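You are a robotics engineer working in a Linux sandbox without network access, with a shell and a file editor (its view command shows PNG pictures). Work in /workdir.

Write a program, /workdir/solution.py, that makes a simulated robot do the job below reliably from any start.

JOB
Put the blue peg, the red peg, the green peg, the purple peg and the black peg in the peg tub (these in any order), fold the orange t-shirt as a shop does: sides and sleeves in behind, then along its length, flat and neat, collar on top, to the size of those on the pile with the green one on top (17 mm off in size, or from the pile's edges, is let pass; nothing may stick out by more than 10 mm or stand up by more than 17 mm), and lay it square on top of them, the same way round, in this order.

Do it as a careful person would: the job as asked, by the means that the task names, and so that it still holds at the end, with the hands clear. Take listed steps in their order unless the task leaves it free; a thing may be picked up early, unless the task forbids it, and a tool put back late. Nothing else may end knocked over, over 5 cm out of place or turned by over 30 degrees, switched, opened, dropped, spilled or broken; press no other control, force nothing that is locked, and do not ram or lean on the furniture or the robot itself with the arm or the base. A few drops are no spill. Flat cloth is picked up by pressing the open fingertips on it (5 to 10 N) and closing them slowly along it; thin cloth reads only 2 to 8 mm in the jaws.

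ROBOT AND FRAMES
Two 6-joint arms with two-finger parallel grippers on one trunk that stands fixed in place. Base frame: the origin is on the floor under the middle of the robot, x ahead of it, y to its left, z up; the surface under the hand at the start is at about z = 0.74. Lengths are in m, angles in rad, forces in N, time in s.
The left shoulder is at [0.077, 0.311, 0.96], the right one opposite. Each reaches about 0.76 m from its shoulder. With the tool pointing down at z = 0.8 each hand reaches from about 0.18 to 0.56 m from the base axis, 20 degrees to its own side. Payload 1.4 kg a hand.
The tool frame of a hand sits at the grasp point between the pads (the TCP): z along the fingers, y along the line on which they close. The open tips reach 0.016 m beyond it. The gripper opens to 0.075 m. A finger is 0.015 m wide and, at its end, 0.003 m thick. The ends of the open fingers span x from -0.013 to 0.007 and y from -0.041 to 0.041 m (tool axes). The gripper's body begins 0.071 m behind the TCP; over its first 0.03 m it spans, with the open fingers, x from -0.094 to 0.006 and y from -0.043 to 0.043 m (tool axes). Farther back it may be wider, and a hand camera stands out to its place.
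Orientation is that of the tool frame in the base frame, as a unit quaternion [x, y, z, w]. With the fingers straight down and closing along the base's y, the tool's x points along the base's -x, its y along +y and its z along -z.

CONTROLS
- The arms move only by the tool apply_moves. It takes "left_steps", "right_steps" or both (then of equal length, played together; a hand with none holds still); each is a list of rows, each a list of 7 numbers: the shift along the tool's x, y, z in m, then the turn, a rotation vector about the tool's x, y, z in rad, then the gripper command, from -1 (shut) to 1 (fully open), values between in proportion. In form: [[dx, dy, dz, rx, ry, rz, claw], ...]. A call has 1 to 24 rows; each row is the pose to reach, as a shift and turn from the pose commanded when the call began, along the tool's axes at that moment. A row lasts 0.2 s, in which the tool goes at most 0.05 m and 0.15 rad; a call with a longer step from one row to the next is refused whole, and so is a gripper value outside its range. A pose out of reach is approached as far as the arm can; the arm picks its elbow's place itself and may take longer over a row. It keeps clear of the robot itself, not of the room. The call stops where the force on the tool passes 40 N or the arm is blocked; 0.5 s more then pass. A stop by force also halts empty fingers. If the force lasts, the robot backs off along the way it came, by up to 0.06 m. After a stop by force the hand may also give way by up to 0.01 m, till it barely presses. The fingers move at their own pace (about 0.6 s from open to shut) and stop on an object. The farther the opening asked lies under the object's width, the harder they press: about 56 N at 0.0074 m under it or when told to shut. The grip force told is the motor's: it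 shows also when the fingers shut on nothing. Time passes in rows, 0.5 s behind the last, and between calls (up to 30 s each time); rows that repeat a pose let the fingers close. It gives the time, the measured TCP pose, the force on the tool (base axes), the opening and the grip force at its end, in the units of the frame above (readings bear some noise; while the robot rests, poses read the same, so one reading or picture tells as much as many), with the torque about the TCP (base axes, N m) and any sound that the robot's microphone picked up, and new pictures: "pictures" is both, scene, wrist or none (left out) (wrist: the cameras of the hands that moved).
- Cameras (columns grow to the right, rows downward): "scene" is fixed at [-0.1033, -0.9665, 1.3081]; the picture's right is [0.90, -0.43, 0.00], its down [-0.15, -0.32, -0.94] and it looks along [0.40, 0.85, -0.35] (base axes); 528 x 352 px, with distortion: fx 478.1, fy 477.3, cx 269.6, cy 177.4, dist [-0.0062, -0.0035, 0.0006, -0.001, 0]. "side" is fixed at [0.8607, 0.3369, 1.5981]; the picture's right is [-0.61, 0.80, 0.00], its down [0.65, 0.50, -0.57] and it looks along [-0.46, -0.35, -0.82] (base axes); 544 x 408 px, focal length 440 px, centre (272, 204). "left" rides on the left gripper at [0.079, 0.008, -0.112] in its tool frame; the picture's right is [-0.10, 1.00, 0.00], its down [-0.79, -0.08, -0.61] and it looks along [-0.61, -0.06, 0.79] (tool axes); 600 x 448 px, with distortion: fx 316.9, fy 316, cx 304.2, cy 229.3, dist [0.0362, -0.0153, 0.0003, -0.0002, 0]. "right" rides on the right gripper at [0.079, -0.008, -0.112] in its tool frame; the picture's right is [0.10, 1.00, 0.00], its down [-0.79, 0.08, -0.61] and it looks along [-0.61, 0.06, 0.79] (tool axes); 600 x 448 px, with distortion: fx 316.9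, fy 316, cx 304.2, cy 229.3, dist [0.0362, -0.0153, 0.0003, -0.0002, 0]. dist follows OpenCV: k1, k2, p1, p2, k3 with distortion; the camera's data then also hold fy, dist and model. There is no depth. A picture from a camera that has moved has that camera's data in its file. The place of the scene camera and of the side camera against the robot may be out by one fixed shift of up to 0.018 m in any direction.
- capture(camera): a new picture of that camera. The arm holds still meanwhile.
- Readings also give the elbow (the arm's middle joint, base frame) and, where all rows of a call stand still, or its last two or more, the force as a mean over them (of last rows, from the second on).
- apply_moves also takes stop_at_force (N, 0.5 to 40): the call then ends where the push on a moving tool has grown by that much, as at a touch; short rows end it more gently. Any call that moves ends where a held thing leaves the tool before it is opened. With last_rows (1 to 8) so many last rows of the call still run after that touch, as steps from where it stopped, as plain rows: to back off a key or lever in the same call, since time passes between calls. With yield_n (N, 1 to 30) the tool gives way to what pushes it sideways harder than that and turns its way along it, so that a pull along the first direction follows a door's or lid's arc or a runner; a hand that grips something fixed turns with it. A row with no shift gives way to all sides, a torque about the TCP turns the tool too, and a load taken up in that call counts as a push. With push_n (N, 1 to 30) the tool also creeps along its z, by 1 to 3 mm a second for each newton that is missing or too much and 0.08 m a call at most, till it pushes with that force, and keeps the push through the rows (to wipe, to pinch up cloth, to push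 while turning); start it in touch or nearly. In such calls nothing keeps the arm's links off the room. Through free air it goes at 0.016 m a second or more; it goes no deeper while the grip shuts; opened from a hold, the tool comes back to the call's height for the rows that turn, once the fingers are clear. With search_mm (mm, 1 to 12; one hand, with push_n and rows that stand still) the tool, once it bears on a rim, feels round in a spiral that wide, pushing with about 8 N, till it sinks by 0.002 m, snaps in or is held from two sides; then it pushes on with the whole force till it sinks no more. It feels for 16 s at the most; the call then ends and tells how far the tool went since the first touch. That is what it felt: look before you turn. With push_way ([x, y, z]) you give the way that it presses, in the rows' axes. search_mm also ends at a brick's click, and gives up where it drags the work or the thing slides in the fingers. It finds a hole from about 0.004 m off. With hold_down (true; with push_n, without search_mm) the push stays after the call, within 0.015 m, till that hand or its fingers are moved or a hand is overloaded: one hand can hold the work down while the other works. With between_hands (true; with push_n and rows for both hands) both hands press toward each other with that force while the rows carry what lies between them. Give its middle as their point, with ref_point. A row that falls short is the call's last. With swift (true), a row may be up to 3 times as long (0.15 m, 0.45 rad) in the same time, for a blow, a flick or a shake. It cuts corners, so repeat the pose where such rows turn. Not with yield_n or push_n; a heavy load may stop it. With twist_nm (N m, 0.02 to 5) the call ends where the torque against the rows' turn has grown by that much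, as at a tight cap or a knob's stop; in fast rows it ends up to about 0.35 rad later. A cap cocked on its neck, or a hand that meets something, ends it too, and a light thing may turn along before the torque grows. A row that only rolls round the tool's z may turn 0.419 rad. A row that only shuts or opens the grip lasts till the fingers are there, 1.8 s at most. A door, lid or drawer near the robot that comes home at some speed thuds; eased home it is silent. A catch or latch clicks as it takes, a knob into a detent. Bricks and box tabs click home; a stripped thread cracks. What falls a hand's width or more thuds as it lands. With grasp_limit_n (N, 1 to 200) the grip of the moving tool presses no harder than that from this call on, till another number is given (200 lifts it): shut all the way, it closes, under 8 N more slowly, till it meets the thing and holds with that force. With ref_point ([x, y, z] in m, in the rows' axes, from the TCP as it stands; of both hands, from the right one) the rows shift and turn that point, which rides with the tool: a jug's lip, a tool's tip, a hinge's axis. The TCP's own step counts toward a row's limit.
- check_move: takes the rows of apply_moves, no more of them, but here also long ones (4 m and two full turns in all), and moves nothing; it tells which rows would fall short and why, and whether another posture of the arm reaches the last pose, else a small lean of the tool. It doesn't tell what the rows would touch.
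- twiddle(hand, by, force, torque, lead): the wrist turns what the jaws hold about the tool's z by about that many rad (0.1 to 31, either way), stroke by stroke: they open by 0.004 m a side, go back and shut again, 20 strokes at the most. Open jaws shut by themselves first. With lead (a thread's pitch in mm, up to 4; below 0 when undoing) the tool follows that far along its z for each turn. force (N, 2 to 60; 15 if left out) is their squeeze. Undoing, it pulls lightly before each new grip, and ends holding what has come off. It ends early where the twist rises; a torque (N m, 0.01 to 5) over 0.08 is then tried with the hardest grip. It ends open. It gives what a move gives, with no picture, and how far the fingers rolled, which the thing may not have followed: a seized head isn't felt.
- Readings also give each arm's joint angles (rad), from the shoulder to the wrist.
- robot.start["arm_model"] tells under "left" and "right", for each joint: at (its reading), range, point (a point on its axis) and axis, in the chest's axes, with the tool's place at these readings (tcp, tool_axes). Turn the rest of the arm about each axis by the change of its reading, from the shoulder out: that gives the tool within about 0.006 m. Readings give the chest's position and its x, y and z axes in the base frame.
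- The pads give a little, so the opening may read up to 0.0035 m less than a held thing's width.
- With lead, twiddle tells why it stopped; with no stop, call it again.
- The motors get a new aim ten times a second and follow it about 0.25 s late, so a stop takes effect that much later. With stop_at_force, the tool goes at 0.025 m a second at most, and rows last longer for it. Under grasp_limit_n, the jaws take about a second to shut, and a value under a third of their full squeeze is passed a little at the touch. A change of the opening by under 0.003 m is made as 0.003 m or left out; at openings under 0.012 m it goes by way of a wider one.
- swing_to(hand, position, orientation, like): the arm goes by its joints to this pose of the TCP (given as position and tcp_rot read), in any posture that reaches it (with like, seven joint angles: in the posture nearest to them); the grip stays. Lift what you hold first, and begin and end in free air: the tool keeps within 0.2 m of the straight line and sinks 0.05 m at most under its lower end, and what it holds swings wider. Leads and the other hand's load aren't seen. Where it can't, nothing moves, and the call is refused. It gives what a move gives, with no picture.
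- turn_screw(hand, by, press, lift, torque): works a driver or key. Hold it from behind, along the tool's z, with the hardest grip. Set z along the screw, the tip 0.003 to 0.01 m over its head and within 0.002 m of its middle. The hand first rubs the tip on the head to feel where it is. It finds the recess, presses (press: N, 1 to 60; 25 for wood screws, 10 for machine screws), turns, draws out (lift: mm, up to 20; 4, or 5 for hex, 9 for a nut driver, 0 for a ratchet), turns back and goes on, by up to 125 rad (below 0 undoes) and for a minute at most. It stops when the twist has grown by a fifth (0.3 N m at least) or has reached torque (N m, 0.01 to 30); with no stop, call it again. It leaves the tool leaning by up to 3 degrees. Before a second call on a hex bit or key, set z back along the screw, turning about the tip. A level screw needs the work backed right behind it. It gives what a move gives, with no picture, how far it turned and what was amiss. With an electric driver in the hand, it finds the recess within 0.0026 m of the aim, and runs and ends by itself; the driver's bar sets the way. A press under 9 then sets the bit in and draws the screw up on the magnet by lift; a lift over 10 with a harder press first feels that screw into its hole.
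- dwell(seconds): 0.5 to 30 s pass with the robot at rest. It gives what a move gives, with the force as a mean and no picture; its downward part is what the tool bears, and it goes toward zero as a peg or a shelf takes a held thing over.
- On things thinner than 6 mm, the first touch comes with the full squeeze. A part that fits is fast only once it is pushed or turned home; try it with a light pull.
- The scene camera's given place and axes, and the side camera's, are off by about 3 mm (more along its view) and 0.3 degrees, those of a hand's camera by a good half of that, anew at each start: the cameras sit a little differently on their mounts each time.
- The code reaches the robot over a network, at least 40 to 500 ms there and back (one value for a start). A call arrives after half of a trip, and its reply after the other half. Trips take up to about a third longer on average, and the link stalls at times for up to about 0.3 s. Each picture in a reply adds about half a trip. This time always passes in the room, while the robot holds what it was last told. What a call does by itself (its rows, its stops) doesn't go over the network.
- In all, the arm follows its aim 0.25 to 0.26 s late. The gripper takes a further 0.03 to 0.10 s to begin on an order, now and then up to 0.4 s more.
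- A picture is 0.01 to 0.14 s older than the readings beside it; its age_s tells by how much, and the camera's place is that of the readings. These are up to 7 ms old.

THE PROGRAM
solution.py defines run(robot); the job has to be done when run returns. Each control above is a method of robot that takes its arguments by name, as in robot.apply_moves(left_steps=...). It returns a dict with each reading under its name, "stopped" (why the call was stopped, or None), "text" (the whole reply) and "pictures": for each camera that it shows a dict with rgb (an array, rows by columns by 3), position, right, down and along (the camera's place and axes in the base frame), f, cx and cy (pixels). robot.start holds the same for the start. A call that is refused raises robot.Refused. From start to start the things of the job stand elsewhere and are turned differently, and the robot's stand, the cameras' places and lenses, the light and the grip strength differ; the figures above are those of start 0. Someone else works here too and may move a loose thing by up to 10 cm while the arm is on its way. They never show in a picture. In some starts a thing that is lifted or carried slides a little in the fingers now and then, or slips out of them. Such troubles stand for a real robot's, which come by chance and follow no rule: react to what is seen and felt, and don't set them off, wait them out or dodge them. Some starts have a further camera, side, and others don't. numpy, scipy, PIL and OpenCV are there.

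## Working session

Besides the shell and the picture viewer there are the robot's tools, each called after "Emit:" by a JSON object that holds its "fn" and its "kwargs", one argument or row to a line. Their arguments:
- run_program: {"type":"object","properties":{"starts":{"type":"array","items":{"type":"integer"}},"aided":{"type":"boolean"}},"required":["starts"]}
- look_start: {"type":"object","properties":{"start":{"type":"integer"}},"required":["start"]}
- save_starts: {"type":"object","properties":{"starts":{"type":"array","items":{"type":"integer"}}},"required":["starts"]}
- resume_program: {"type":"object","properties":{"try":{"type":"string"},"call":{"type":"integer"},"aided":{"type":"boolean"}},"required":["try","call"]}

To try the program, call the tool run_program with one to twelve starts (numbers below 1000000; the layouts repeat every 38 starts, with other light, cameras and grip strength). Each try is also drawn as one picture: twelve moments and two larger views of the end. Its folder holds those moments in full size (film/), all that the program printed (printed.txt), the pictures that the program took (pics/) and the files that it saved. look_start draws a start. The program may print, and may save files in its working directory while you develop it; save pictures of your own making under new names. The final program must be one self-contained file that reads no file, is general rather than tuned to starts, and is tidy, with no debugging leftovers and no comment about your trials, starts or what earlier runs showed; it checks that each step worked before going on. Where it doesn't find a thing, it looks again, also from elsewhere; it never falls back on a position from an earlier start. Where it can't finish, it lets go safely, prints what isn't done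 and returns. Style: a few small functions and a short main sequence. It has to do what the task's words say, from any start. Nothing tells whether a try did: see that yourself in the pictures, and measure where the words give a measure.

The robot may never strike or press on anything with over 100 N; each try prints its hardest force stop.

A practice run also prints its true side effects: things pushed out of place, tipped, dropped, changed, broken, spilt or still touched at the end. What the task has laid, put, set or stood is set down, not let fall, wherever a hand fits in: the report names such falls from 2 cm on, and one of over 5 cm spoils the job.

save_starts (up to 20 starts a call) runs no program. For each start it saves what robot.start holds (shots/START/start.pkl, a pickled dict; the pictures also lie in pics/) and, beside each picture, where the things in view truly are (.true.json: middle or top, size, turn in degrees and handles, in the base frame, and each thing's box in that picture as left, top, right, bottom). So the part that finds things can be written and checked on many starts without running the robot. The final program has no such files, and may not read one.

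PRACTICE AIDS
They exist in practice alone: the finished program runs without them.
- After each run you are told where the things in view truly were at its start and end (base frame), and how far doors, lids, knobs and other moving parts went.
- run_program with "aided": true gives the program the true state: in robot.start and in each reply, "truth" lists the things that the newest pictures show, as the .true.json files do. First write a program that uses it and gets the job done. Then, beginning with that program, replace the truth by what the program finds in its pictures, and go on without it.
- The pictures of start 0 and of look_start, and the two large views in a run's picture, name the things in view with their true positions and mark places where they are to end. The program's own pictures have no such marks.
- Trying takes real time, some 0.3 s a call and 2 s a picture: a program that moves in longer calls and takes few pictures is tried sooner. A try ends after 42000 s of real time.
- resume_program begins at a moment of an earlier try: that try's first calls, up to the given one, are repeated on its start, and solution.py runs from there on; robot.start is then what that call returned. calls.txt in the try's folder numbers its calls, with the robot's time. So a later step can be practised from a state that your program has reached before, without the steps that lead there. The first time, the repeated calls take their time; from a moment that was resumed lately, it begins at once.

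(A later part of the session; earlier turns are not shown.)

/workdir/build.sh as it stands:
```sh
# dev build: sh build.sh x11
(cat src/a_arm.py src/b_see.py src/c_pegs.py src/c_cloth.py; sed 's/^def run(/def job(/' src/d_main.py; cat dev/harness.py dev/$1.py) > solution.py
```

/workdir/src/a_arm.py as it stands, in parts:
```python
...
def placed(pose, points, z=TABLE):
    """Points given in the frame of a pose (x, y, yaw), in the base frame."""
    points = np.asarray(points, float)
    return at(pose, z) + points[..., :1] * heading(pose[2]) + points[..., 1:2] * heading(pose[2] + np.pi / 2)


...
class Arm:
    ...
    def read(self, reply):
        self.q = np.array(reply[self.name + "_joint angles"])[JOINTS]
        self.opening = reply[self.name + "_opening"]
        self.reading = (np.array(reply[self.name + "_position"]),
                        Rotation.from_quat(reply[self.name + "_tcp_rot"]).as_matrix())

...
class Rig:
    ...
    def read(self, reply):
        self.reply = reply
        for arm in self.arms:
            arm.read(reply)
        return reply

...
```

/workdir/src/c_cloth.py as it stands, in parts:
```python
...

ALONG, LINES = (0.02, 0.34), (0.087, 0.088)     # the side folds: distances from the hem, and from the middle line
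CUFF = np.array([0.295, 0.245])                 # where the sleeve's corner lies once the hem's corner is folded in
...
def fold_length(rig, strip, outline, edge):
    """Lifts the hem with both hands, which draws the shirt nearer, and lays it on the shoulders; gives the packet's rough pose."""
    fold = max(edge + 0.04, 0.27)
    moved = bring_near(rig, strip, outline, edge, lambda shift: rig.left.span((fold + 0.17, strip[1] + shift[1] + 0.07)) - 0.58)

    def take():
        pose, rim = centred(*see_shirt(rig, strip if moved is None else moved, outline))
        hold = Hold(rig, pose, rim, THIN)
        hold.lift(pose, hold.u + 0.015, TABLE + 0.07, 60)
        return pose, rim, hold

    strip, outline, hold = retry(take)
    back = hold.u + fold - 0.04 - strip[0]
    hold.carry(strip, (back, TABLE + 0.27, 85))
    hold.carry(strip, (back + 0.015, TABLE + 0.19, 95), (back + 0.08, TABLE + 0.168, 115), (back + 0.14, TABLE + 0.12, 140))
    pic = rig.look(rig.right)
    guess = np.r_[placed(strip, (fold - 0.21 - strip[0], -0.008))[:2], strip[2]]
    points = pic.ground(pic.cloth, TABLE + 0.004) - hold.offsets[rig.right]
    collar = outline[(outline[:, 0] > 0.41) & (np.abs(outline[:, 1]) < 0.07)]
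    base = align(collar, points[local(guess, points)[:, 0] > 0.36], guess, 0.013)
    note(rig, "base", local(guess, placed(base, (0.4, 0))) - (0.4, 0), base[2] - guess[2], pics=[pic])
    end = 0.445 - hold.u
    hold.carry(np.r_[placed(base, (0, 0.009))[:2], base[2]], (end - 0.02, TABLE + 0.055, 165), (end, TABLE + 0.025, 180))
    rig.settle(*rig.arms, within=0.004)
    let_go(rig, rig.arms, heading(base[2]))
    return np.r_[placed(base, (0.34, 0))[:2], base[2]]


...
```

```bash
cd /workdir; sed -n 420,620p src/c_cloth.py
```

```text
        pic = rig.overlook(rig.right, guess, 0.355 + z - TABLE, wrap(guess[2], np.pi) + (np.pi / 2 if z == TABLE else -np.pi / 2), NARROW)
        pic, pixels = see(pic) or search(rig, rig.right, "folded shirt", see, guess + AROUND)
        box = fit_box(pic, pixels[::2], z + np.array([0.004, 0.016]))
        points = pic.ground(pixels, z + 0.012)
        before, (guess, size) = guess, frame_round(points, guess[2] + wrap(box[0][2] - guess[2], np.pi / 2))
        note(rig, "packet", guess, size, "fit", box[1], box[2], pics=[pic], truth="orange")
        if np.linalg.norm(guess[:2] - before[:2]) < 0.025:
            break
    return guess, size, local(guess, points)


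def move_to(rig, see, pose, goal, z, press):
    """Slides a folded thing, with the fingertips pressed on it at the height z, till it is seen near a goal."""
    for attempt in range(4):
        way, turn = local(goal, pose), abs(pose[2] - goal[2])
        if np.linalg.norm(way) < 0.02 + 0.004 * attempt and turn < 0.2 + 0.03 * attempt:
            return pose
        lead = 0.04 * (z > TABLE + 0.03 and np.linalg.norm(way) > 0.1)
        pose = see(drag(rig, pose, goal, -lead * way / np.linalg.norm(way), z, press))
    if np.linalg.norm(pose[:2] - goal[:2]) > 0.04 or abs(pose[2] - goal[2]) > rad(22):
        raise Failed(f"a folded shirt could not be slid to {np.round(goal[:2], 2)}")
    return pose


BENDS = np.c_[[-5.5, -3.5, -2, -1, 0, 1, 2, 3.5, 5.5]]      # curvatures along which a push can steer the pile
STRIDES = 0.012 * np.arange(45)
SIDES = np.array([1, -1j])[:, None, None]       # which way its near and its left side are pushed; the plane is taken as complex
SPOTS = -SIDES * (PACKET[:, None, None] / 2 + 0.007j * BENDS)        # where they are pushed for each bend


def arcs(arm, place, yaw, edge, spare):
    """Where pushes take the pile, by side, bend and stride: its places (NaN if out of reach) and headings."""
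    yaw = np.asarray(yaw)[..., None, None, None] + BENDS * STRIDES * np.abs(SIDES)
    ahead = SIDES * np.exp(1j * yaw)
    place = np.asarray(place)[..., None, None, None] + STRIDES[1] * (np.cumsum(ahead, -1) - ahead)
    spot = place + SPOTS * np.exp(1j * yaw)
    out = spot - complex(*arm.points[0, :2])
    fits = np.abs(out) + spare < 0.515 + 0.155 * np.maximum(np.cos(np.angle(out / ahead)), -0.3)
    fits &= (spot.real - spare > edge + 0.04) & (((spot - 0.06 * ahead).real - spare > 0.265) | (spot.imag + spare < -0.62))
    return np.where(np.logical_and.accumulate(fits, -1) | (STRIDES == 0), place, np.nan), yaw


def steer(arm, pile, home, edge):
    """The first of the two pushes that take the pile nearest to its home: its way, its spot and the pile's poses."""
    def miss(place, yaw):
        return np.hypot(np.abs(place - complex(*home[:2])), 0.08 * (yaw - home[2]))

    places, yaws = arcs(arm, complex(*pile[:2]), pile[2], edge, 0)
    effort = (0.01 + 0.1 * SIDES.real + 0.003 * BENDS ** 2) * STRIDES
    cost = miss(*arcs(arm, places, yaws, edge, 0.035)) + 1.5 * effort + 0.004 * (STRIDES > 0)
    cost = np.nan_to_num(cost, nan=9).min((3, 4, 5)) + effort + (STRIDES < 0.02)
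    side, bend, last = np.unravel_index(cost.argmin(), cost.shape)
    path = np.c_[places[side, bend].real, places[side, bend].imag, yaws[side, bend]][:min(last + 1, 9)]
    if cost.min() < miss(complex(*pile[:2]), pile[2]):
        return SIDES[side, 0, 0], SPOTS[side, bend, 0], path
    return None


def push(rig, way, spot, path, clearance):
    """Feels for the table beside the pile and pushes the pile's side just above it with the shut fingertips,
    as far along a path as the hand gets; gives the pose aimed at, and whether the hand ran freely."""
    arm = rig.right
    rig.obstacles.pop("pile", None)

    def poses(turn, tilt, spin):
        middle = spot + 0.009j * way * np.sign(turn)
        stops = [(path[0], middle - 0.032 * way), *((pose, middle - 0.003 * way) for pose in path)]
        hands = [(placed(pose, (c.real, c.imag), TABLE + 0.003), pointing(pose[2] + np.angle(way) + turn, tilt, 0, spin)) for pose, c in stops]
        return list(takewhile(lambda hand: arm.reaches(*hand), hands))

    hands = max((poses(*rad(hand)) for hand in product((0, 15, -15, 30, -30), (38, 45, 30), (90, -90))), key=len)
    note(rig, "push", np.angle(way), np.array([spot.real, spot.imag]), path[0], "to", path[max(len(hands) - 2, 0)], "of", len(path), len(hands) - 1)
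    if len(hands) < 3:
        return path[0], True
    touch(rig, {arm: hands[0]}, 0.0, 2.5, 0.018)
    height, rise = np.clip(arm.pose()[0][2], TABLE - 0.006, TABLE + 0.014) + clearance, 0.0
    arm.line(at(hands[0][0], height + 0.01)).line(at(hands[0][0] + hands[1][0], 2 * height) / 2, pace=0.008)
    rig.settle(arm, within=0.004)
    for i, (p, R) in enumerate(hands[1:]):
        arm.line(at(p, height + rise), R, pace=0.015)
        if i % 2 == 0 or i == len(hands) - 2:
            free = rig.play()
            if not free:
                break
            note(rig, "leg", rise, arm=arm)
            rise = np.clip(rise + 0.6 * (height - arm.pose()[0][2]), -0.012, 0.012)
    note(rig, "pushed", arm=arm, snap=True)
    arm.line(at(arm.pose()[0], height + 0.012) - 0.02 * heading(path[i, 2] + np.angle(way)))
    rig.play()
    return path[i], free


def push_back(rig, see, pile, home, edge):
    """Pushes the pile back to where it lay; gives its pose."""
    clearance, home = 0.006, home + [0.008, 0, 0]       # an error toward the trunk cannot be pushed out
    for attempt in range(12):
        note(rig, "home", local(pile, home), np.degrees(pile[2] - home[2]))
        there = np.linalg.norm(pile[:2] - home[:2]) < 0.015 + 0.0015 * attempt and abs(pile[2] - home[2]) < 0.3
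        plan = None if there else steer(rig.right, pile, home, edge)
        if plan is None:
            break
        aim, free = push(rig, *plan, clearance)
        clearance += 0.002 * (not free)
        pile = see(aim)
    return pile


def work_places(rig, edge):
    """Poses side by side for the folded shirt, turned round, and for the pile, in which both hands reach them."""
    def cost(p):
        gap = box_distance(at(p, TABLE)[None], *rig.obstacles["tub"])[0]
        return p[0] - p[1] + 5 * max(0.16 - gap, 0) + 5 * max(rig.right.span(p) - 0.46, 0)

    x, y = min(np.array(list(product(max(edge + 0.1, 0.335) + np.arange(0, 0.06, 0.01), np.arange(-0.2, 0.01, 0.01)))), key=cost)
    return np.array([x, y, np.pi]), np.array([max(edge + 0.105, 0.385), y - 0.228, 0.05])


def pile_offsets(rig, pile):
    """How far each hand has to go from where it reckons, to put its corner of the shirt on the pile's corner."""
    offsets = {}
    for arm in rig.arms:
        p = placed(pile, (-0.09, arm.side * 0.07), PILE_TOP + 0.035)
        rig.go(arm, p, stance(arm, p, pile[2] - arm.side * np.pi / 2, arm.side * 15, 25, 25), OPEN)
        pic = rig.look(arm)
        points = local(pile, pic.ground(max(pic.blobs("green", 1500), key=len, default=[]), TABLE + 0.03))
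        u = median(points[(np.abs(arm.side * points[:, 1] - 0.06) < 0.015) & (points[:, 0] < -0.07), 0])
        offsets[arm] = np.array([u + 0.108, arm.side * (edge_at(points, -0.06, arm.side) - 0.09)])
        note(rig, "probe", arm.name, offsets[arm])
        if np.linalg.norm(offsets[arm]) > 0.04:
            raise Failed("the pile has moved")
    common = np.mean([u for u, _ in offsets.values()])
    return {arm: placed((0, 0, pile[2]), (0.5 * u + 0.35 * common - 0.0007 * arm.side - 0.002, v + 0.003 * arm.side), 0)
            for arm, (u, v) in offsets.items()}


def lay_on_pile(rig, packet, pile, offsets):
    """Lifts the folded shirt by its fold and lays it on the pile, collar end first."""
    def take():
        pose, size, outline = see_packet(rig, packet, TABLE)
        hold = Hold(rig, pose, outline, THICK, offsets)
        hold.lift(pose, hold.u + 0.003, TABLE + 0.05, 30)
        return pose, size[0] / 2, hold

    packet, half, hold = retry(take)
    hang = half - hold.u + 0.005
    top = PILE_TOP + hang + 0.03
    hold.carry(packet, (-0.02, top, 90))
    hold.offsets = offsets
    far = next((u for u in half + np.arange(0.04, -0.2, -0.02) if hold.reaches(pile, u, top, 80)), 0)
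    note(rig, "far", far - half)
    hold.carry(pile, (far, top, 80), (far - 0.01, top - 0.055, 75))
    hold.carry(pile, (half - 0.07, PILE_TOP + 0.6 * hang, 50), (hold.u + 0.03, PILE_TOP + 0.05, 20))
    hold.offsets[rig.left] += 0.006 * UP        # the left arm sags at this reach
    hold.carry(pile, (hold.u, PILE_TOP + 0.022, 0))
    rig.settle(*rig.arms)
    note(rig, "down", arm=rig.left)
    note(rig, "down", arm=rig.right)
    let_go(rig, rig.arms, -heading(pile[2]), 0.025, 0.04)


def stack(rig, packet, edge):
    """Brings the pile within reach of both hands, lays the folded shirt over onto it, and pushes it back."""
    turned, near = work_places(rig, edge)
    packet = move_to(rig, lambda guess: see_packet(rig, guess, TABLE)[0], packet, turned, TABLE + 0.015, 5.5)
    home, cover = rig.obstacles["pile"][0], None
    pile = find_pile(rig, [home])
    if np.linalg.norm(pile[:2] - home[:2]) > 0.05:
        home = pile

    def see(guess):
        if cover is None:
            return find_pile(rig, [guess, home])
        top, _, outline = see_packet(rig, guess, PILE_TOP)
        return align(cover, placed(top, outline), top)

    try:
        pile = move_to(rig, see, pile, near, PILE_TOP - 0.003, 6.5)
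        try:
            offsets = pile_offsets(rig, pile)
        except Failed:
            rig.park(rig.left)
            pile = move_to(rig, see, see(pile), near, PILE_TOP - 0.003, 6.5)
            offsets = pile_offsets(rig, pile)
        save(rig, "near", packet=packet, pile=pile, home=home)
        lay_on_pile(rig, packet, pile, offsets)
        packet, size, outline = see_packet(rig, pile, PILE_TOP)
        cover = local(pile, placed(packet, outline))
        note(rig, "LAID", local(pile, packet), np.degrees(packet[2] - pile[2]), size)
        save(rig, "laid", packet=packet, pile=pile, home=home)
    finally:
        put_down(rig)
        rig.park(rig.left)
        end = push_back(rig, see, see(pile) if cover is None else pile, home, edge)
    edges = np.abs(np.percentile(cover, [1, 99], axis=0)) - PACKET / 2
    if max(np.abs(edges).max(), np.abs(size - PACKET).max()) > 0.017:
        raise Failed(f"the shirt measures {np.round(size, 3)} m and lies up to {np.abs(edges).max():.3f} m off the pile's edges")
    if np.linalg.norm(end[:2] - home[:2]) > 0.05 or abs(end[2] - home[2]) > rad(30):
        raise Failed("the pile is not back in its place")
```

```bash
cd /workdir; cat src/b_see.py src/c_pegs.py
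```

```text
# ---------------------------------------------------------------- seeing

def table_colour(rgb, known=None):
    """The colour of the bright plain surfaces in a picture, or the known one if it shows few of them."""
    pixels = rgb[::3, ::3].reshape(-1, 3).astype(np.float32) + 1
    plain = pixels[(pixels.min(1) > 0.66 * pixels.max(1)) & (pixels.mean(1) > (60 if known is None else 0.6 * known.mean()))]
    if known is not None and len(plain) < 0.1 * len(pixels):
        return known
    return np.median(plain[plain.sum(1) > 0.85 * np.percentile(plain.sum(1), 90)], 0)


class Picture:
    """A picture of a hand camera. Its place follows the arm's calibration."""

    def __init__(self, data, arm):
        self.arm, self.q = arm, arm.q
        self.colour = cv2.GaussianBlur(data["rgb"].astype(np.float32), (0, 0), 0.8) / table_colour(data["rgb"], arm.white)
        self.K = np.array([[data["f"], 0, data["cx"]], [0, data.get("fy", data["f"]), data["cy"]], [0, 0, 1.0]])
        self.dist = np.array(data.get("dist", np.zeros(5)), float)
        tip, R = arm.chain(self.q)[:2]
        self.mount = R.T @ (data["position"] - tip), R.T @ np.array([data["right"], data["down"], data["along"]]).T

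    def place(self):
        tip, R = self.arm.corrected(self.q)[:2]
        return tip + R @ (self.mount[0] + self.arm.errors[6:9]), R @ rot(self.arm.errors[9:12]) @ self.mount[1]

    def rays(self, pixels):
        if not len(pixels):
            return np.zeros((0, 3))
        flat = cv2.undistortPoints(np.asarray(pixels, float).reshape(-1, 1, 2), self.K, self.dist)[:, 0]
        rays = np.c_[flat, np.ones(len(flat))]
        return rays / np.linalg.norm(rays, axis=1, keepdims=True)

    def ground(self, pixels, z):
        """Where the pixels' rays meet the height z."""
        c, R = self.place()
        d = self.rays(pixels) @ R.T
        return c + d * ((z - c[2]) / np.minimum(d[:, 2], -1e-3))[:, None]

    def sample(self, image, points):
        """An image's values at a grid of base points; NaN where these are not seen."""
        c, R = self.place()
        seen = (points - c) @ R
        flat = seen[..., :2] / np.maximum(seen[..., 2:], 1e-4)
        r2 = np.minimum((flat ** 2).sum(-1, keepdims=True), 3)
        xy = flat * (1 + self.dist[0] * r2 + self.dist[1] * r2 ** 2) * self.K.diagonal()[:2] + self.K[:2, 2]
        xy = np.clip(xy, -9, 2000).astype(np.float32)
        return cv2.remap(np.where(self.hidden, np.nan, image).astype(np.float32), xy[..., 0], xy[..., 1],
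                         cv2.INTER_LINEAR, borderValue=np.nan)

    @cached_property
    def dark(self):
        _, saturation, value = self.hsv
        return (value < 0.2) | ((value < 0.38) & (saturation < 0.45))

    @cached_property
    def hidden(self):
        """The robot's own dark parts, with what they mirror between them, and the picture's border."""
        labels = cv2.connectedComponents(self.dark.astype(np.uint8))[1]
        own = np.isin(labels, labels[-1][labels[-1] > 0]).astype(np.uint8)
        own = cv2.morphologyEx(own, cv2.MORPH_CLOSE, np.ones((1, 85)))
        own[[0, -1]] = own[:, [0, -1]] = 1
        return cv2.dilate(own, np.ones((7, 7))) > 0

    @cached_property
    def hsv(self):
        return np.moveaxis(cv2.cvtColor(self.colour, cv2.COLOR_RGB2HSV), -1, 0)

    def mask(self, name):
        hue, saturation, value = self.hsv
        if name == "black":
            found = self.dark & (saturation < 0.6) & ~self.hidden
        else:
            middle, reach, least = HUES[name]
            found = (np.abs(wrap(hue - middle, 360)) < reach) & (saturation > least) & (saturation * value > 0.09)
        return cv2.morphologyEx(found.astype(np.uint8), cv2.MORPH_OPEN, np.ones((3, 3)))

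    def blobs(self, name, least=100):
        """For each patch of a colour, the pixels of its outline that are seen steeply and not hidden."""
        found, across = [], np.arange(-4, 5.01, 0.5)
        for c in cv2.findContours(self.mask(name), cv2.RETR_EXTERNAL, cv2.CHAIN_APPROX_NONE)[0]:
            if cv2.contourArea(c) < least:
                continue
            t = (np.roll(c, -3, 0) - np.roll(c, 3, 0))[:, 0]
            keep = ~self.hidden[c[:, 0, 1], c[:, 0, 0]] & t.any(1)
            keep &= (self.rays(c[:, 0]) @ self.place()[1].T)[:, 2] < -0.4
            if keep.sum() < 12:
                continue
            c, n = c[keep, 0], (np.c_[-t[:, 1], t[:, 0]] / np.linalg.norm(t + 1e-6, axis=1, keepdims=True))[keep]
            xy = (c[:, None] + n[:, None] * across[:, None]).astype(np.float32)
            v = cv2.remap(self.colour, xy[..., 0], xy[..., 1], cv2.INTER_LINEAR, borderMode=cv2.BORDER_REPLICATE)
            if name != "black":
                v = v - v.mean(2, keepdims=True)
            step = v[:, :1] - v[:, -1:]
            share = np.clip(((v - v[:, -1:]) * step).sum(2) / ((step ** 2).sum(2) + 1e-6), 0, 1)
            found.append(c + n * (across[0] - 0.25 + 0.5 * share.sum(1, keepdims=True)))
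        return found

    @cached_property
    def cloth(self):
        """The outline of the orange shirt, as pixels."""
        return np.vstack([np.zeros((0, 2))] + self.blobs("orange", 1500))


HUES = {"orange": (23, 11, 0.5), "yellow": (52, 14, 0.5), "green": (135, 45, 0.2),
        "red": (355, 14, 0.5), "blue": (215, 28, 0.4), "purple": (280, 32, 0.3)}


CORNERS = np.array([[0.5, 0.5], [0.5, -0.5], [-0.5, -0.5], [-0.5, 0.5]])
PEG, TUB, RIM = np.array([0.076, 0.022]), np.array([0.123, 0.123]), TABLE + 0.06


def hull(pixels):
    """Those of an outline's pixels that lie on its convex hull."""
    return pixels[nearest_side(pixels, cv2.convexHull(pixels.astype(np.float32))[:, 0])[1] < 1.5]


def fit_box(pic, pixels, heights, size=None):
    """Pose (x, y, yaw along its length) and size of a box that fills an outline between some heights."""
    layers = np.array([pic.ground(pixels, z)[:, :2] for z in heights])
    (x, y), sides, turn = cv2.minAreaRect((layers.mean(0) * 1000).astype(np.float32))
    guess = np.array([x / 1000, y / 1000, rad(turn + 90 * (sides[0] < sides[1])), max(sides) / 1000, min(sides) / 1000])

    def misfit(v):
        return (np.abs(local(v, layers)) - (v[3:] if size is None else np.array(size)) / 2).max(2).min(0)

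    best = guess
    for scale in (0.006, 0.0015):
        best = least_squares(lambda v: np.r_[misfit(v), (v - guess) * [0.05, 0.05, 0, 0.05, 0.05]], best, loss="cauchy", f_scale=scale,
                             x_scale=[1, 1, 10, 1, 1]).x
    return best[:3], best[3:], np.median(np.abs(misfit(best)))


# The shirt's outline as it lies open: distance from the hem, and from the middle line.
HALF = np.array([[0.0, 0.166], [0.267, 0.166], [0.2505, 0.2045], [0.3444, 0.2615], [0.4028, 0.1653],
                 [0.4424, 0.0674], [0.4536, 0.0543], [0.4428, 0.0311], [0.439, 0.0]])
OUTLINE = np.vstack([HALF, HALF[-2::-1] * [1, -1]])
CLOTH = TABLE + 0.002


def match_shirt(pics):
    """The rough pose (middle of the hem, heading to the collar) of the open shirt, and how well it fits."""
    cell = 0.005
    grid = np.stack(np.meshgrid(np.arange(-0.1, 1.2, cell), np.arange(-1.0, 0.6, cell), [CLOTH], indexing="ij"), -1)[:, :, 0]
    seen = np.sign(np.nansum([p.sample(2.0 * p.mask("orange") - 1, grid) for p in pics], 0)).astype(np.float32)
    best = 0, None
    for yaw in rad(np.arange(-40, 41, 4)):
        inside = np.zeros((160, 160), np.uint8)
        cv2.fillPoly(inside, [np.int32(placed((0.2, 0.4, yaw), OUTLINE)[:, 1::-1] / cell)], 1)
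        template = 2.0 * inside - cv2.dilate(inside, np.ones((17, 17)))
        _, score, _, (col, row) = cv2.minMaxLoc(cv2.matchTemplate(seen, template.astype(np.float32), cv2.TM_CCORR))
        if score / np.abs(template).sum() > best[0]:
            best = score / np.abs(template).sum(), np.r_[grid[row, col, :2] + [0.2, 0.4], yaw]
    return best[::-1]


def nearest_side(points, polygon):
    """For each point, the index of the nearest side of a polygon and the distance to it."""
    d = np.roll(polygon, -1, 0) - polygon
    t = np.clip(((points[:, None] - polygon) * d).sum(2) / (d * d).sum(1), 0, 1)
    gap = np.linalg.norm(points[:, None] - polygon - t[..., None] * d, axis=2)
    return gap.argmin(1), gap.min(1)


def calibrate(arm, pics, shirt):
    """Fits an arm's errors and the open shirt's pose to the outlines in that arm's pictures."""
    spread = np.r_[rad([1.0, 0.8, 1.3, 2.5, 2.0, 2.5]), [0.002] * 3, rad([0.3] * 3), [0.003] * 3]

    def misfit(x, views):
        arm.correct(x[3:])
        corners, out = placed(x[:3], OUTLINE, CLOTH), []
        for pic, rays, sides in views:
            c, R = pic.place()
            n = np.cross(corners - c, np.roll(corners, -1, 0) - c)
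            out.append(pic.K[0, 0] * ((n / np.linalg.norm(n, axis=1, keepdims=True))[sides] * (rays @ R.T)).sum(1))
        return np.concatenate(out)

    def cost(x, views, scale):
        e = misfit(x, views)
        return np.r_[0.3 * e / (1 + (e / scale) ** 2) ** 0.3, (x[:3] - shirt) / 0.1, x[3:] / spread]

    x = np.r_[shirt, arm.errors]
    for scale in (20, 8, 3, 1.5, 1.5):
        views = []
        for pic in pics:
            points = local(x[:3], pic.ground(pic.cloth[::6], CLOTH))
            sides, gap = nearest_side(points, OUTLINE)
            views.append((pic, pic.rays(pic.cloth[::6][gap < 0.06]), sides[gap < 0.06]))
        if sum(len(v[1]) for v in views) < 30:
            raise Failed("too little of the shirt is seen")
        x = least_squares(cost, x, args=(views, scale), x_scale=0.01, max_nfev=6).x
    return x[:3], np.median(np.abs(misfit(x, views)))


def align(known, points, pose, step=0.04):
    """The pose near a guess at which a known part of the shirt's outline lies on the seen points."""
    if min(len(known), len(points)) < 30:
        raise Failed("too little of the shirt is seen")
    tree, middle = cKDTree(points[:, :2]), known.mean(0)
    known, best = known[::len(known) // 200 + 1] - middle, np.r_[placed(pose, middle)[:2], pose[2]]
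    moves = np.array(list(product((0, -1, 1, -2, 2), repeat=3))) * [1, 1, 2.5]
    while step > 0.0005:
        best = min(best + step * moves, key=lambda x: np.minimum(tree.query(placed(x, known)[:, :2])[0], step + 0.006).mean())
        step /= 2
    return np.r_[placed(best, -middle)[:2], best[2]]


def merged(first, second, pose):
    """Two views of one outline near a pose, each moved half way to the other."""
    other = align(local(pose, second), first, pose, 0.005)
    return placed((pose + other) / 2, np.vstack([local(other, first), local(pose, second)]))


def frame_round(points, yaw):
    """The pose of the box with a given heading that encloses an outline, and the box's size."""
    low, high = np.percentile(local((0, 0, yaw), points), [1, 99], axis=0)
    return np.r_[placed((0, 0, yaw), (low + high) / 2)[:2], yaw], high - low


def median(values):
    if len(values) < 3:
        raise Failed("an edge of the shirt is not where it should be")
    return np.median(values)


def edge_at(outline, u, side):
    """How far from the middle line an outline lies on one side, about u along it."""
    v = side * outline[np.abs(outline[:, 0] - u) < 0.025, 1]
    return median(v[v > 0.04])


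def table_edge(pic, shirt):
    """The x up to which the table is seen to go on in front of the hem."""
    x = shirt[0] - np.arange(0.015, 0.2, 0.002)
    grid = np.stack(np.meshgrid(x, shirt[1] + np.arange(-0.08, 0.08, 0.005), [TABLE]), -1)[:, :, 0]
    light = np.nan_to_num(pic.sample(pic.colour.mean(2), grid))
    ends = np.abs(light[:, 4:] - light[:, :-4]) > 0.07 * light[:, :-4]
    ends[:, -1] = True
    return np.median(x[ends.argmax(1)[light[:, 0] > 0]]) if light[:, 0].any() else x[0]


def see_pile(pic):
    """Pose (middle, heading to the collar) of the green shirt, or None; its print lies away from the collar."""
    for pixels in sorted(pic.blobs("green", 1500), key=len, reverse=True):
        pose, size, error = fit_box(pic, pixels, TABLE + np.array([0.028, 0.036]))
        spots = np.stack(np.meshgrid(np.linspace(-0.4, 0.4, 60) * size[0], np.linspace(-0.35, 0.35, 30) * size[1]), -1)
        printed = pic.sample(pic.colour[..., 0] > 0.6, placed(pose, spots, TABLE + 0.04)) > 0.5
        if np.abs(size - [0.207, 0.176]).max() < 0.022 and error < 0.004 and printed.any():
            return frame_round(pic.ground(pixels, TABLE + 0.032), wrap(pose[2] + np.pi * (spots[printed, 0].mean() > 0)))[0]
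    return None


def see_peg(pic, colour):
    """Pose (middle, heading along it) of a peg that lies on the table, or None."""
    found, tubs = [], [cv2.convexHull(pixels.astype(np.float32)) for pixels in pic.blobs("yellow", 300)]
    for pixels in pic.blobs(colour, 120):
        in_tub = any(cv2.pointPolygonTest(tub, pixels.mean(0).tolist(), False) > 0 for tub in tubs)
        if not in_tub and np.ptp(pic.ground(pixels, TABLE), axis=0).max() < 0.13:
            pose, size, error = fit_box(pic, hull(pixels), TABLE + np.array([0.002, 0.008, 0.015]))
            around = pic.sample(pic.hsv[2], placed(pose, CORNERS[None] * (PEG + 0.03)))
            if (np.abs(size - PEG) < [0.016, 0.011]).all() and pose[0] > 0.13 and (around > 0.4).sum() > 1 + (colour == "black"):
                found.append((np.abs(size - PEG).sum() + error, pose))
    return min(found, key=lambda f: f[0])[1] if found else None


def see_tub(pic):
    """Pose of the yellow tub, or None."""
    patches = [b for b in pic.blobs("yellow", 300) if np.ptp(pic.ground(b, RIM), axis=0).max() > 0.04]
    if patches:
        pixels = np.vstack(patches)[::2]
        pose, _, error = fit_box(pic, pixels, np.linspace(TABLE + 0.004, RIM, 7), TUB)
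        if error < 0.003 and np.ptp(local(pose, pic.ground(pixels, RIM)), axis=0).min() > 0.09:
            return pose
    return None


# ---------------------------------------------------------------- finding the things

def find_shirt(rig):
    """The pose of the open shirt; its outline also serves to calibrate both arms."""
    pics = []
    for place, yaw in (((0.42, -0.25), 90), ((0.45, -0.25), -70), ((0.45, 0.0), 70), ((0.55, -0.5), -90)):
        pics.append(rig.overlook(rig.right, place, 0.4, rad(yaw)))
        shirt, score = match_shirt(pics)
        if score > 0.55 and len(pics) > 1:
            break
    if score < 0.45:
        raise Failed("the orange t-shirt was not found")
    rig.obstacles["beyond the table"] = (0.5, shirt[1] + 1.22, 0), (2.0, 1.0), 2.0
    views = {rig.right: ((0.0, -0.12, 0.3, -80), (0.32, -0.22, 0.23, -10), (0.36, 0.15, 0.28, 30), (0.03, 0.12, 0.24, 50)),
             rig.left: ((0.22, 0.05, 0.4, -90), (0.03, 0.14, 0.23, -60), (0.32, 0.2, 0.24, -40), (0.25, 0.15, 0.35, 20),
                        (0.03, 0.1, 0.3, -130))}
    for arm in (rig.right, rig.left):
        pics = [pic for pic in pics if pic.arm is arm]
        pics += [rig.overlook(arm, placed(shirt, (u, v)), height, rad(yaw)) for u, v, height, yaw in views[arm]]
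        fitted, error = calibrate(arm, pics, shirt)
        note(rig, "found", arm.name, fitted, "err", error, "offs", np.degrees(arm.errors[:6]), arm.errors[6:9], arm.errors[12:])
        shirt = fitted if arm is rig.right else shirt
        rig.park(arm)
    return shirt


def search(rig, arm, name, see, places):
    """Looks over one place after another, and then again from another side, till a thing is seen."""
    for yaw, place in product((90, -30), places):
        found = see(rig.overlook(arm, place, 0.4, rad(yaw) * np.sign(arm.bearing(place) + 0.3)))
        if found is not None:
            return found
    raise Failed(f"the {name} was not found")


# ---------------------------------------------------------------- the pegs

COLOURS = ["blue", "red", "green", "purple", "black"]
SLOTS = [(-0.02, 0), (0.02, 0), (-0.015, 1), (0.015, 1), (0.0, 2)]      # off the tub's middle, and the layer
LEFT = [(0.08, 0.35), (0.3, 0.36), (0.08, 0.5), (0.08, 0.15), (0.33, 0.52), (0.33, 0.15)]     # places to search, from the hem


def cheapest(options, fits, what):
    """The cheapest of some (cost, position, orientation) that fits."""
    for _, p, R in sorted(options, key=lambda o: o[0]):
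        if fits(p, R):
            return p, R
    raise Failed(f"{what} is out of reach")


def mouth(p, R):
    """The place over the tub's rim from which the hand goes down to p."""
    return at(p, RIM + 0.02) - 0.008 * at(R[:, 2], 0)


def tub_pose(arm, tub, slot, axis=None):
    """The hand's pose for setting a peg, whose axis in the hand is given, down in a slot of the tub."""
    fingers = np.array([[x, y * (0.016 + 0.28 * s), -s] for s in np.arange(0, 0.09, 0.01) for x in (0.009, -0.01 - 0.9 * s) for y in (-1, 1)])
    options, out = [], arm.bearing(tub)
    for turn, tilt in product(rad(np.arange(-40, 41, 10)), rad(np.arange(0, 56, 5))):
        R = pointing(out + turn, tilt)
        slant = 0.0 if axis is None else abs(R[2] @ axis)
        ends = np.outer([-1, 1], R[:, 0] * PEG[0] / 2 / np.linalg.norm(R[:2, 0]))
        for along, share, lift in product((0, 0.007, 0.014), (1, 0.7), (0, 0.008, 0.016, 0.03)):
            p = placed((*tub[:2], out + turn), (along, share * slot[0]), TABLE + 0.009 + 0.011 * slot[1] + 0.35 * slant * PEG[0] + lift)
            low = p + fingers @ R.T
            room = 0.058 - np.abs(local(tub, np.vstack([low[low[:, 2] < RIM], p + ends, mouth(p, R) + ends]))).max()
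            if room > 0.003:
                options.append((lift + 0.03 * slant + 0.01 * abs(tilt - 0.3) + 0.005 * abs(turn) + 0.02 * (1 - share)
                                + 3 * max(0.013 - room, 0), p, R))
    return cheapest(options, lambda p, R: arm.reaches(p, R) and arm.reaches(mouth(p, R), R), "the tub")


def peg_pose(arm, peg, tilt):
    """The hand's pose for taking a peg across its width, with about the given tilt."""
    options = []
    for yaw, t, side in product((peg[2], peg[2] + np.pi), rad(np.arange(-35, 41, 5)), rad(np.arange(-30, 31, 10))):
        p, R = at(peg, TABLE + 0.006 + 0.005 * abs(t)), pointing(yaw, t, side)
        cramped = not arm.clear(p - [0.02, 0, 0], R)
        options.append((abs(t - tilt) + 2 * abs(side) + 0.1 * abs(wrap(yaw - arm.bearing(peg))) + 0.3 * cramped, p, R))
    return cheapest(options, lambda p, R: arm.reaches(p, R) and arm.reaches(p + 0.024 * UP, R), "a peg")


def take_peg(rig, arm, colour, peg, tilt):
    """Takes a peg after a close look; gives its axis in the hand, or None if it is not held."""
    for _ in range(3):
        R = peg_pose(arm, peg, tilt)[1]
        before, peg = peg, see_peg(rig.overlook(arm, peg, 0.235, angle(-R[:, 0])), colour)
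        note(rig, colour, before, peg)
        if peg is None:
            return None
        if np.linalg.norm(peg[:2] - before[:2]) < 0.02:
            break
    p, R = peg_pose(arm, peg, tilt)
    rig.go(arm, p + 0.024 * UP, R, 0.046)
    rig.settle(arm, within=0.003)
    arm.line(p, pace=0.008).stay()
    if rig.play() or np.linalg.norm(arm.pose()[0] - p) < 0.008:
        arm.stay(4, gap=0.0)
        rig.play()
    note(rig, "grip", arm=arm)
    arm.line(arm.goal()[0] + 0.025 * UP).line(arm.above(*arm.goal()))
    rig.play()
    return R.T @ heading(peg[2]) if 0.01 < arm.opening < 0.03 else None


def see_tub_again(rig, arm, tub, places):
    """The tub's pose from close by."""
    for _ in range(3):
        before, tub = tub, see_tub(rig.overlook(arm, tub, 0.27, arm.bearing(tub)))
        note(rig, "tub", before, tub, arm=arm)
        if tub is None:
            tub = search(rig, arm, "peg tub", see_tub, [before, *places])
        rig.obstacles["tub"] = tub, TUB, RIM
        if np.linalg.norm(tub[:2] - before[:2]) < 0.025:
            break
    return tub


def put_peg(rig, arm, slot, axis, places):
    """Sets the held peg down in the tub; tells whether it stayed in the hand on the way there."""
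    for attempt in range(3):
        tub = see_tub_again(rig, arm, rig.obstacles["tub"][0], places)
        p, R = tub_pose(arm, tub, (slot[0] / (1 + attempt), slot[1]), axis)
        if arm.opening < 0.01:
            return False
        arm.swing(arm.above(p, R), R).line(mouth(p, R))
        if rig.settle(arm, within=0.003):
            arm.line(p, pace=0.012).stay(2, press=2.5)
            rig.play()
        note(rig, "down", p, arm=arm)
        inside = np.linalg.norm(arm.pose()[0] - p) < 0.022 + 0.008 * attempt
        if inside:
            arm.stay(4, gap=max(arm.opening, 0.015) + 0.014).line(p + 0.012 * UP, gap=arm.gap + 0.006)
        arm.line(mouth(p, R), R, pace=0.02).line(arm.above(p, R))
        rig.play()
        if inside:
            return True
    raise Failed("a peg could not be lowered into the tub")


def clear_pegs(rig, shirt):
    """Puts every peg that lies on the table in the tub."""
    arm, places = rig.left, placed(shirt, LEFT)
    rig.obstacles["tub"] = search(rig, arm, "peg tub", see_tub, places[1:]), TUB, RIM
    left, known, tries = set(COLOURS), {}, dict.fromkeys(COLOURS, 0)

    def see_pegs(pic):
        eye = pic.place()[0]
        for colour, peg in ((colour, see_peg(pic, colour)) for colour in COLOURS):
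            if peg is not None:
                sight = at(peg, TABLE) + np.outer([0, 0.02, 0.04], eye - at(peg, TABLE)) / (eye[2] - TABLE)
                if box_distance(sight, *rig.obstacles["tub"]).min() > 0.003:
                    known[colour] = peg
        return known or None

    for _ in range(16):
        tub, slot, axis = rig.obstacles["tub"][0], SLOTS[min(len(COLOURS) - len(left), 4)], None
        if left and not known:
            search(rig, arm, " and the ".join(f"{colour} peg" for colour in left), see_pegs, places)
        elif not known and not see_pegs(rig.overlook(arm, tub, 0.4, -np.pi / 2)):
            return rig.park(arm)
        colour = min(known, key=lambda c: (tries[c], -np.linalg.norm(known[c][:2] - tub[:2])))
        tries[colour] += 1
        with suppress(Failed):
            axis = take_peg(rig, arm, colour, known.pop(colour), np.arccos(-tub_pose(arm, tub, slot)[1][2, 2]) / tries[colour])
        if axis is not None:
            left = left - {colour} if put_peg(rig, arm, slot, axis, places) else left | {colour}
        arm.gap = OPEN
    raise Failed(f"not in the tub: {', '.join(left or [colour])}")
```

```bash
cd /workdir; cat dev/harness.py dev/x11.py dev/fk.sh dev/v3.py dev/a7.py dev/a3.py dev/y3.py; ls runs | tail -15
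```

```text
# ---------------------------------------------------------------- development harness
import os, pickle, time, traceback
np.set_printoptions(precision=4, suppress=True, linewidth=200)
T0 = time.time()
def say(*a):
    with open('dev.txt', 'a') as f:
        print('[%5.1f|%4.0f]' % (Spy.t, time.time() - T0), *[round(float(x), 4) if isinstance(x, (float, np.floating)) else x for x in a], file=f)
class Spy:
    t = 0.0
    def __init__(s, robot):
        Spy.me = s; s.r = robot; s.start = robot.start; s.Refused = robot.Refused; s.n = 0; s.log = []; s.truth = robot.start.get('truth'); s.last = robot.start
    def __getattr__(s, name):
        f = getattr(s.r, name)
        def call(**kw):
            r = f(**kw); s.n += 1
            Spy.t = r.get('t', Spy.t); s.truth = r.get('truth', s.truth)
            if 'left_opening' in r: s.last = r
            if r.get('stopped'): say('STOPPED', s.n, r['stopped'][:90])
            elif 'out of reach' in r.get('text', ''): say('SHORT', s.n, r['text'].split('as the arm can:')[-1].split('\n')[0][:100])
            s.log.append((name, dict(kw), {k: v for k, v in r.items() if k != 'pictures'}))
            return r
        return call
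def start_no():
    import re
    m = re.search(r'start(\d+)', os.getcwd()); return int(m.group(1)) if m else 0
SNAP = [0]
def ortho(pic, z=0.745, x=(0.12, 0.84), y=(-0.9, 0.15), res=0.0015):
    X, Y = np.meshgrid(np.arange(x[1], x[0], -res), np.arange(y[1], y[0], -res), indexing='ij')
    G = np.stack([X, Y, np.full(X.shape, z)], -1)
    return np.nan_to_num(np.dstack([pic.sample(pic.colour[..., k], G) for k in (2, 1, 0)]) * 215).clip(0, 255).astype(np.uint8)
def keep(im, tag):
    SNAP[0] += 1; cv2.imwrite('s%02d_%s.jpg' % (SNAP[0], tag), im, [1, 93])
def note(rig, tag, *a, arm=None, snap=False, pics=(), truth=None):
    r = Spy.me
    for t in (r.truth or []) if truth else []:
        if truth + ' t-shirt' in t['name']: a += ('TRUE', t['centre'][:2], t.get('yaw', ''))
    if arm:
        p, R = arm.pose(); g, G = arm.goal(); h = arm.name
        a += ('err', ((p - g) * 1000).round(1), 'tilt %.0f' % np.degrees(np.arccos(-R[2, 2])), 'Fz', r.last[h + '_contact_force'][2], 'open', arm.opening, 'grip', r.last[h + '_gripper_force'])
    if pics and r.truth:
        a += tuple('top %.3f' % t['top_z'] for t in r.truth if 'orange' in t['name'])
    say('#%d' % r.n, tag, *a)
    if snap: keep(r.capture(camera=arm.name)['pictures'][arm.name]['rgb'][..., ::-1], tag)
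    for p in pics: keep((p.colour[..., ::-1] * 215).clip(0, 255).astype(np.uint8), tag)
def run(robot):
    spy = Spy(robot)
    try:
        experiment(spy)
    except Exception:
        say([l for l in traceback.format_exc().split('\n') if l.startswith('Failed')], traceback.format_exc()[-700:]); print(traceback.format_exc()[-200:])
    finally:
        pickle.dump((robot.start, spy.log), open('log.pkl', 'wb'))
def save(rig, tag, **kw):
    """State for a later resume."""
    arms = {a.name: {k: v for k, v in a.__dict__.items() if k != 'obstacles'} for a in rig.arms}
    pickle.dump((rig.robot.n, arms, rig.obstacles, kw), open(tag + '.pkl', 'wb')); say('saved', tag, 'call', rig.robot.n)
def restore(robot, run, tag):
    n, arms, obstacles, kw = pickle.load(open('/workdir/runs/%s/%s.pkl' % (run, tag), 'rb'))
    rig = Rig.__new__(Rig); rig.robot, rig.obstacles, rig.arms = robot, obstacles, []
    for name in ('left', 'right'):
        a = Arm.__new__(Arm); a.__dict__.update(arms[name]); a.obstacles = obstacles; rig.arms.append(a)
    rig.left, rig.right = rig.arms; robot.n = n
    robot.last = [r for _, _, r in pickle.load(open('/workdir/runs/%s/log.pkl' % run, 'rb'))[1][:n] if 'left_opening' in r][-1]
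    return rig, kw
def note_side(rig, pile):
    arm = rig.right; p = placed(pile, (0, -0.17), 0.85)
    try:
        rig.go(arm, p, stance(arm, p, pile[2] + np.pi / 2, 0, 55, 45), OPEN)
    except Failed:
        pass
    note(rig, "side", pics=[rig.look(arm)])

def experiment(robot):
    say(time.ctime())
    job(robot)
    say('FINISHED')
python3 dev/fake.py "$@" >/dev/null; for n in "$@"; do echo $n $(tail -n 2 /tmp/fake_start$n/dev.txt | cut -c1-130 | tr '\n' ' '); done
exec(open('/workdir/dev/v.py').read())
F=[];L=[]
for d in sorted(glob.glob('/workdir/runs/'+sys.argv[1])):
    r=Run(d.split('/')[-1]); laid=r.lines('LAID')
    if not laid: continue
    pile=[v for c,v in r.lines('pile') if c<laid[0][0]][-1][:3]
    F+=[view(r.pic(laid[0][0]),pile,0.797,box=(0.229,0.189),res=0.0008,half=(0.145,0.125))]; L+=[r.name+' %.3f'%r.truth(laid[0][0],'orange')['top_z']]
mont(F,5,'/workdir/dev/a.png',1,L)
exec(open('/workdir/dev/v.py').read())
A=[];N=[];O=[]
for d in sorted(sum((glob.glob('/workdir/runs/'+g) for g in sys.argv[1].split(',')),[])):
    r=Run(d.split('/')[-1])
    if not r.lines('strip'): continue
    v=np.array(r.lines('strip')[-1][1][:10])*1e3; A.append(v); N.append(r.name); O.append(np.array(r.lines('right edge off')[0][1])*1e3)
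    if len(sys.argv)>2: print(r.name.ljust(8),v[:5].round(),v[5:].round(),(v[:5]+v[5:]).round(),O[-1].round())
A=np.array(A); W=A[:,:5]+A[:,5:]; O=np.array(O)
for n,x in(('right',A[:,:5]),('left',A[:,5:]),('width',W),('taper',W[:,3:].mean(1,keepdims=True)-W[:,:1]),('off',O)): print(n,x.mean(0).round(1),x.std(0).round(1))
print('width~off',np.polyfit(O[:,0],W[:,0],1).round(2),np.polyfit(O[:,1],W[:,3],1).round(2))
# lateral place of the hem against the neck (true points), stage by stage; + = toward the shirt's left as it lay open
exec(open('/workdir/dev/v.py').read())
def note(*a,**k): pass
exec(open('/workdir/src/c_cloth.py').read())
A=[]
for d in sorted(sum((glob.glob('/workdir/runs/'+g) for g in sys.argv[1].split(',')),[])):
    r=Run(d.split('/')[-1])
    if not r.lines('LAID'): continue
    kb,b=r.lines('base')[0]; gr=[g for g in r.lines('grip right') if g[0]<kb][-1]
    ks,sh=[(c,v) for c,v in r.lines('shirt') if c<gr[0]][-1]; sh=np.array(sh[:3])
    pics=[p for p in r.pics if p.call<=ks and p.arm.name=='right'][-2:]
    pts=merged(*(p.ground(p.cloth,TABLE+0.004) for p in pics),sh); pose,o=centred(sh,local(sh,pts))
    c=r.lines('LAID')[0][0]; P=[(k,v) for k,v in r.lines('packet') if k<=c]
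    def lat(k,pose,s=1):
        t=r.truth(k,'orange'); C=local(pose,t['own_corners']); n=local(pose,t['neck']); return s*(C[:2,1].mean()-n[1])*1e3, (C[:2,0].mean()-n[0])*1e3
    s0=lat(ks,pose)[0]; x=[lat(k,np.array(v[:3]),s) for (k,v),s in((P[0],1),(P[-2],1),(P[-1],-1))]
    row=[s0,x[0][0]-s0,x[1][0]-s0,x[2][0]-s0,x[0][1],x[1][1],x[2][1],b[0]*1e3,b[1]*1e3,np.degrees(b[2]),P[0][1][4]*1e3,P[-1][1][4]*1e3,sh[1]*100,sh[0]*100]; A.append(row)
    print(r.name.ljust(8),' '.join('%5.0f'%v for v in row))
A=np.array(A); print('         strip  fold  turn  laid | along fold turn laid | base u v yaw | width fold laid | y x'); print('mean    ',' '.join('%5.1f'%v for v in A.mean(0))); print('sd      ',' '.join('%5.1f'%v for v in A.std(0)))
print(np.corrcoef(A.T)[[1,3]].round(2)); pickle.dump(A,open('/tmp/a3.pkl','wb'))
# truth of the laid shirt in the true pile's frame, after the lay and at the end
exec(open('/workdir/dev/v.py').read())
A=[]
for d in sorted(sum((glob.glob('/workdir/runs/'+g) for g in sys.argv[1].split(',')),[])):
    r=Run(d.split('/')[-1])
    if not r.lines('LAID') or r.name in sys.argv[2:]: continue
    c,l=r.lines('LAID')[0]; row=[]
    for k in (c,len(r.log)):
        o=r.truth(k,'orange'); g=r.truth(k,'green t'); cr=r.truth(k,'cream')
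        pose=np.r_[g['centre'][:2],rad(g['yaw']+90)]; C=local(pose,o['corners'])*1e3
        row+=[*(local(pose,o['centre'])*1e3),C[:,0].min()+114.5,C[:,0].max()-114.5,C[:,1].min()+94.5,C[:,1].max()-94.5,local(pose,o['neck'])[0]*1e3,local(pose,o['neck'])[1]*1e3,(o['top_z']-0.782)*1e3,*(local(pose,cr['centre'])*1e3)]
    A.append(row); print(r.name.ljust(8),' '.join('%4.0f'%x for x in row[:11]),' |',' '.join('%4.0f'%x for x in row[11:]))
A=np.array(A); print('mean    ',' '.join('%4.0f'%x for x in A.mean(0)[:11]),' |',' '.join('%4.0f'%x for x in A.mean(0)[11:])); print('sd      ',' '.join('%4.0f'%x for x in A.std(0)))
print(o); print(g)
023_start254
023_start263
023_start416
024_start138
024_start141
024_start229
024_start238
024_start254
024_start45
024_start46
024_start52
024_start53
024_start54
024_start60
024_start68
```

```bash
cd /workdir; python3 - <<'E'
p='src/c_cloth.py'; s=open(p).read()
for a,b in (("(0.087, 0.088)","(0.087, 0.096)"),("placed(base, (0, 0.009))","placed(base, (0, 0.013))"),("- 0.0007 * arm.side","- 0.002 * arm.side")):
    assert s.count(a)==1; s=s.replace(a,b)
open(p,'w').write(s)
E
sh build.sh x11; mkdir -p old/025; cp src/* old/025/; sh dev/fk.sh 1 17 5 22; cat dev/v.py; cat runs/024_start52/calls.txt | head -20; ls runs/024_start52 | head -50
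```

```text
1 [568.8| 18] #304 home [0.0023 0.0143] 5.8556 [574.0| 18] FINISHED
17 [674.4| 40] #367 home [0.0217 0.0051] 6.9084 [678.8| 40] FINISHED
5 [543.6| 57] #292 home [0.002 0.0085] -2.0426 [548.4| 57] FINISHED
22 [546.0| 74] #298 home [-0.0139 0.0119] -7.2546 [549.2| 74] FINISHED
"""Helpers: load a run with its calibration; ortho views."""
import re
exec(open('/workdir/src/a_arm.py').read()+open('/workdir/src/b_see.py').read())
exec(open('/workdir/dev/ld.py').read())
class Run:
    def __init__(s,name):
        s.d=glob.glob('/workdir/runs/'+name)[-1]; s.name=s.d.split('/')[-1].replace('start','')
        s.st,s.arms,s.pics,s.log=load_run(s.d); s.txt=open(s.d+'/dev.txt').read()
        f=glob.glob(s.d+'/strip.pkl')+glob.glob(s.d+'/found.pkl')
        if f:
            A=pickle.load(open(f[0],'rb'))[1]
            for h,a in s.arms.items(): a.errors,a.shift=A[h]['errors'],A[h]['shift']
    def lines(s,tag):
        out=[]
        for l in s.txt.split('\n'):
            m=re.match(r'\[.*?\] #(\d+) '+tag+r'\b(.*)',l)
            if m: out.append((int(m.group(1)),[float(x) for x in re.findall(r'-?\d+\.\d*(?:e-?\d+)?',m.group(2))]))
        return out
    def pic(s,call,hand='right'):
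        return [p for p in s.pics if p.call<=call and p.arm.name==hand][-1]
    def truth(s,call,name):
        for _,_,r in s.log[:call][::-1]:
            for t in r.get('truth') or []:
                if name in t['name']: return t
def view(pic,pose,z,half=(0.16,0.14),res=0.001,box=None):
    U,V=np.meshgrid(np.arange(half[0],-half[0],-res),np.arange(half[1],-half[1],-res),indexing='ij')
    Gd=placed(pose,np.stack([U,V],-1),z); hid=pic.hidden; pic.__dict__['hidden']=np.zeros_like(hid)
    im=np.nan_to_num(np.dstack([pic.sample(pic.colour[...,k],Gd) for k in (2,1,0)])*215).clip(0,255).astype(np.uint8); pic.__dict__['hidden']=hid
    if box is not None:
        for g,col in ((0,(255,0,0)),(0.01,(0,0,255))):
            cv2.rectangle(im,(int((half[1]-box[1]/2-g)/res),int((half[0]-box[0]/2-g)/res)),(int((half[1]+box[1]/2+g)/res),int((half[0]+box[0]/2+g)/res)),col,1)
    return im
1 1.2 s apply_moves
2 4.8 s apply_moves
3 4.9 s capture
4 10.5 s apply_moves
5 12.4 s apply_moves
6 12.6 s capture
7 14.6 s apply_moves
8 14.7 s capture
9 17.7 s apply_moves
10 17.9 s capture
11 20.4 s apply_moves
12 20.6 s capture
13 22.9 s apply_moves
14 23.1 s capture
15 26.9 s apply_moves
16 31.2 s apply_moves
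17 31.4 s capture
18 33.6 s apply_moves
19 33.7 s capture
20 36.1 s apply_moves
calls.txt
dev.txt
film
film.png
laid.pkl
log.pkl
near.pkl
packet.pkl
pics
printed.txt
s01_shirt.jpg
s02_shirt.jpg
s03_shirt.jpg
s04_shirt.jpg
s05_shirt.jpg
s06_shirt.jpg
s07_shirt.jpg
s08_shirt.jpg
s09_shirt.jpg
s10_shirt.jpg
s11_shirt.jpg
s12_shirt.jpg
s13_shirt.jpg
s14_shirt.jpg
s15_touch.jpg
s16_touch.jpg
s17_shut.jpg
s18_shut.jpg
s19_carried.jpg
s20_carried.jpg
s21_carried.jpg
s22_carried.jpg
s23_carried.jpg
s24_carried.jpg
s25_base.jpg
s26_carried.jpg
s27_carried.jpg
s28_packet.jpg
s29_packet.jpg
s30_packet.jpg
s31_touch.jpg
s32_touch.jpg
s33_shut.jpg
s34_shut.jpg
s35_carried.jpg
s36_carried.jpg
s37_carried.jpg
s38_carried.jpg
s39_carried.jpg
s40_carried.jpg
```

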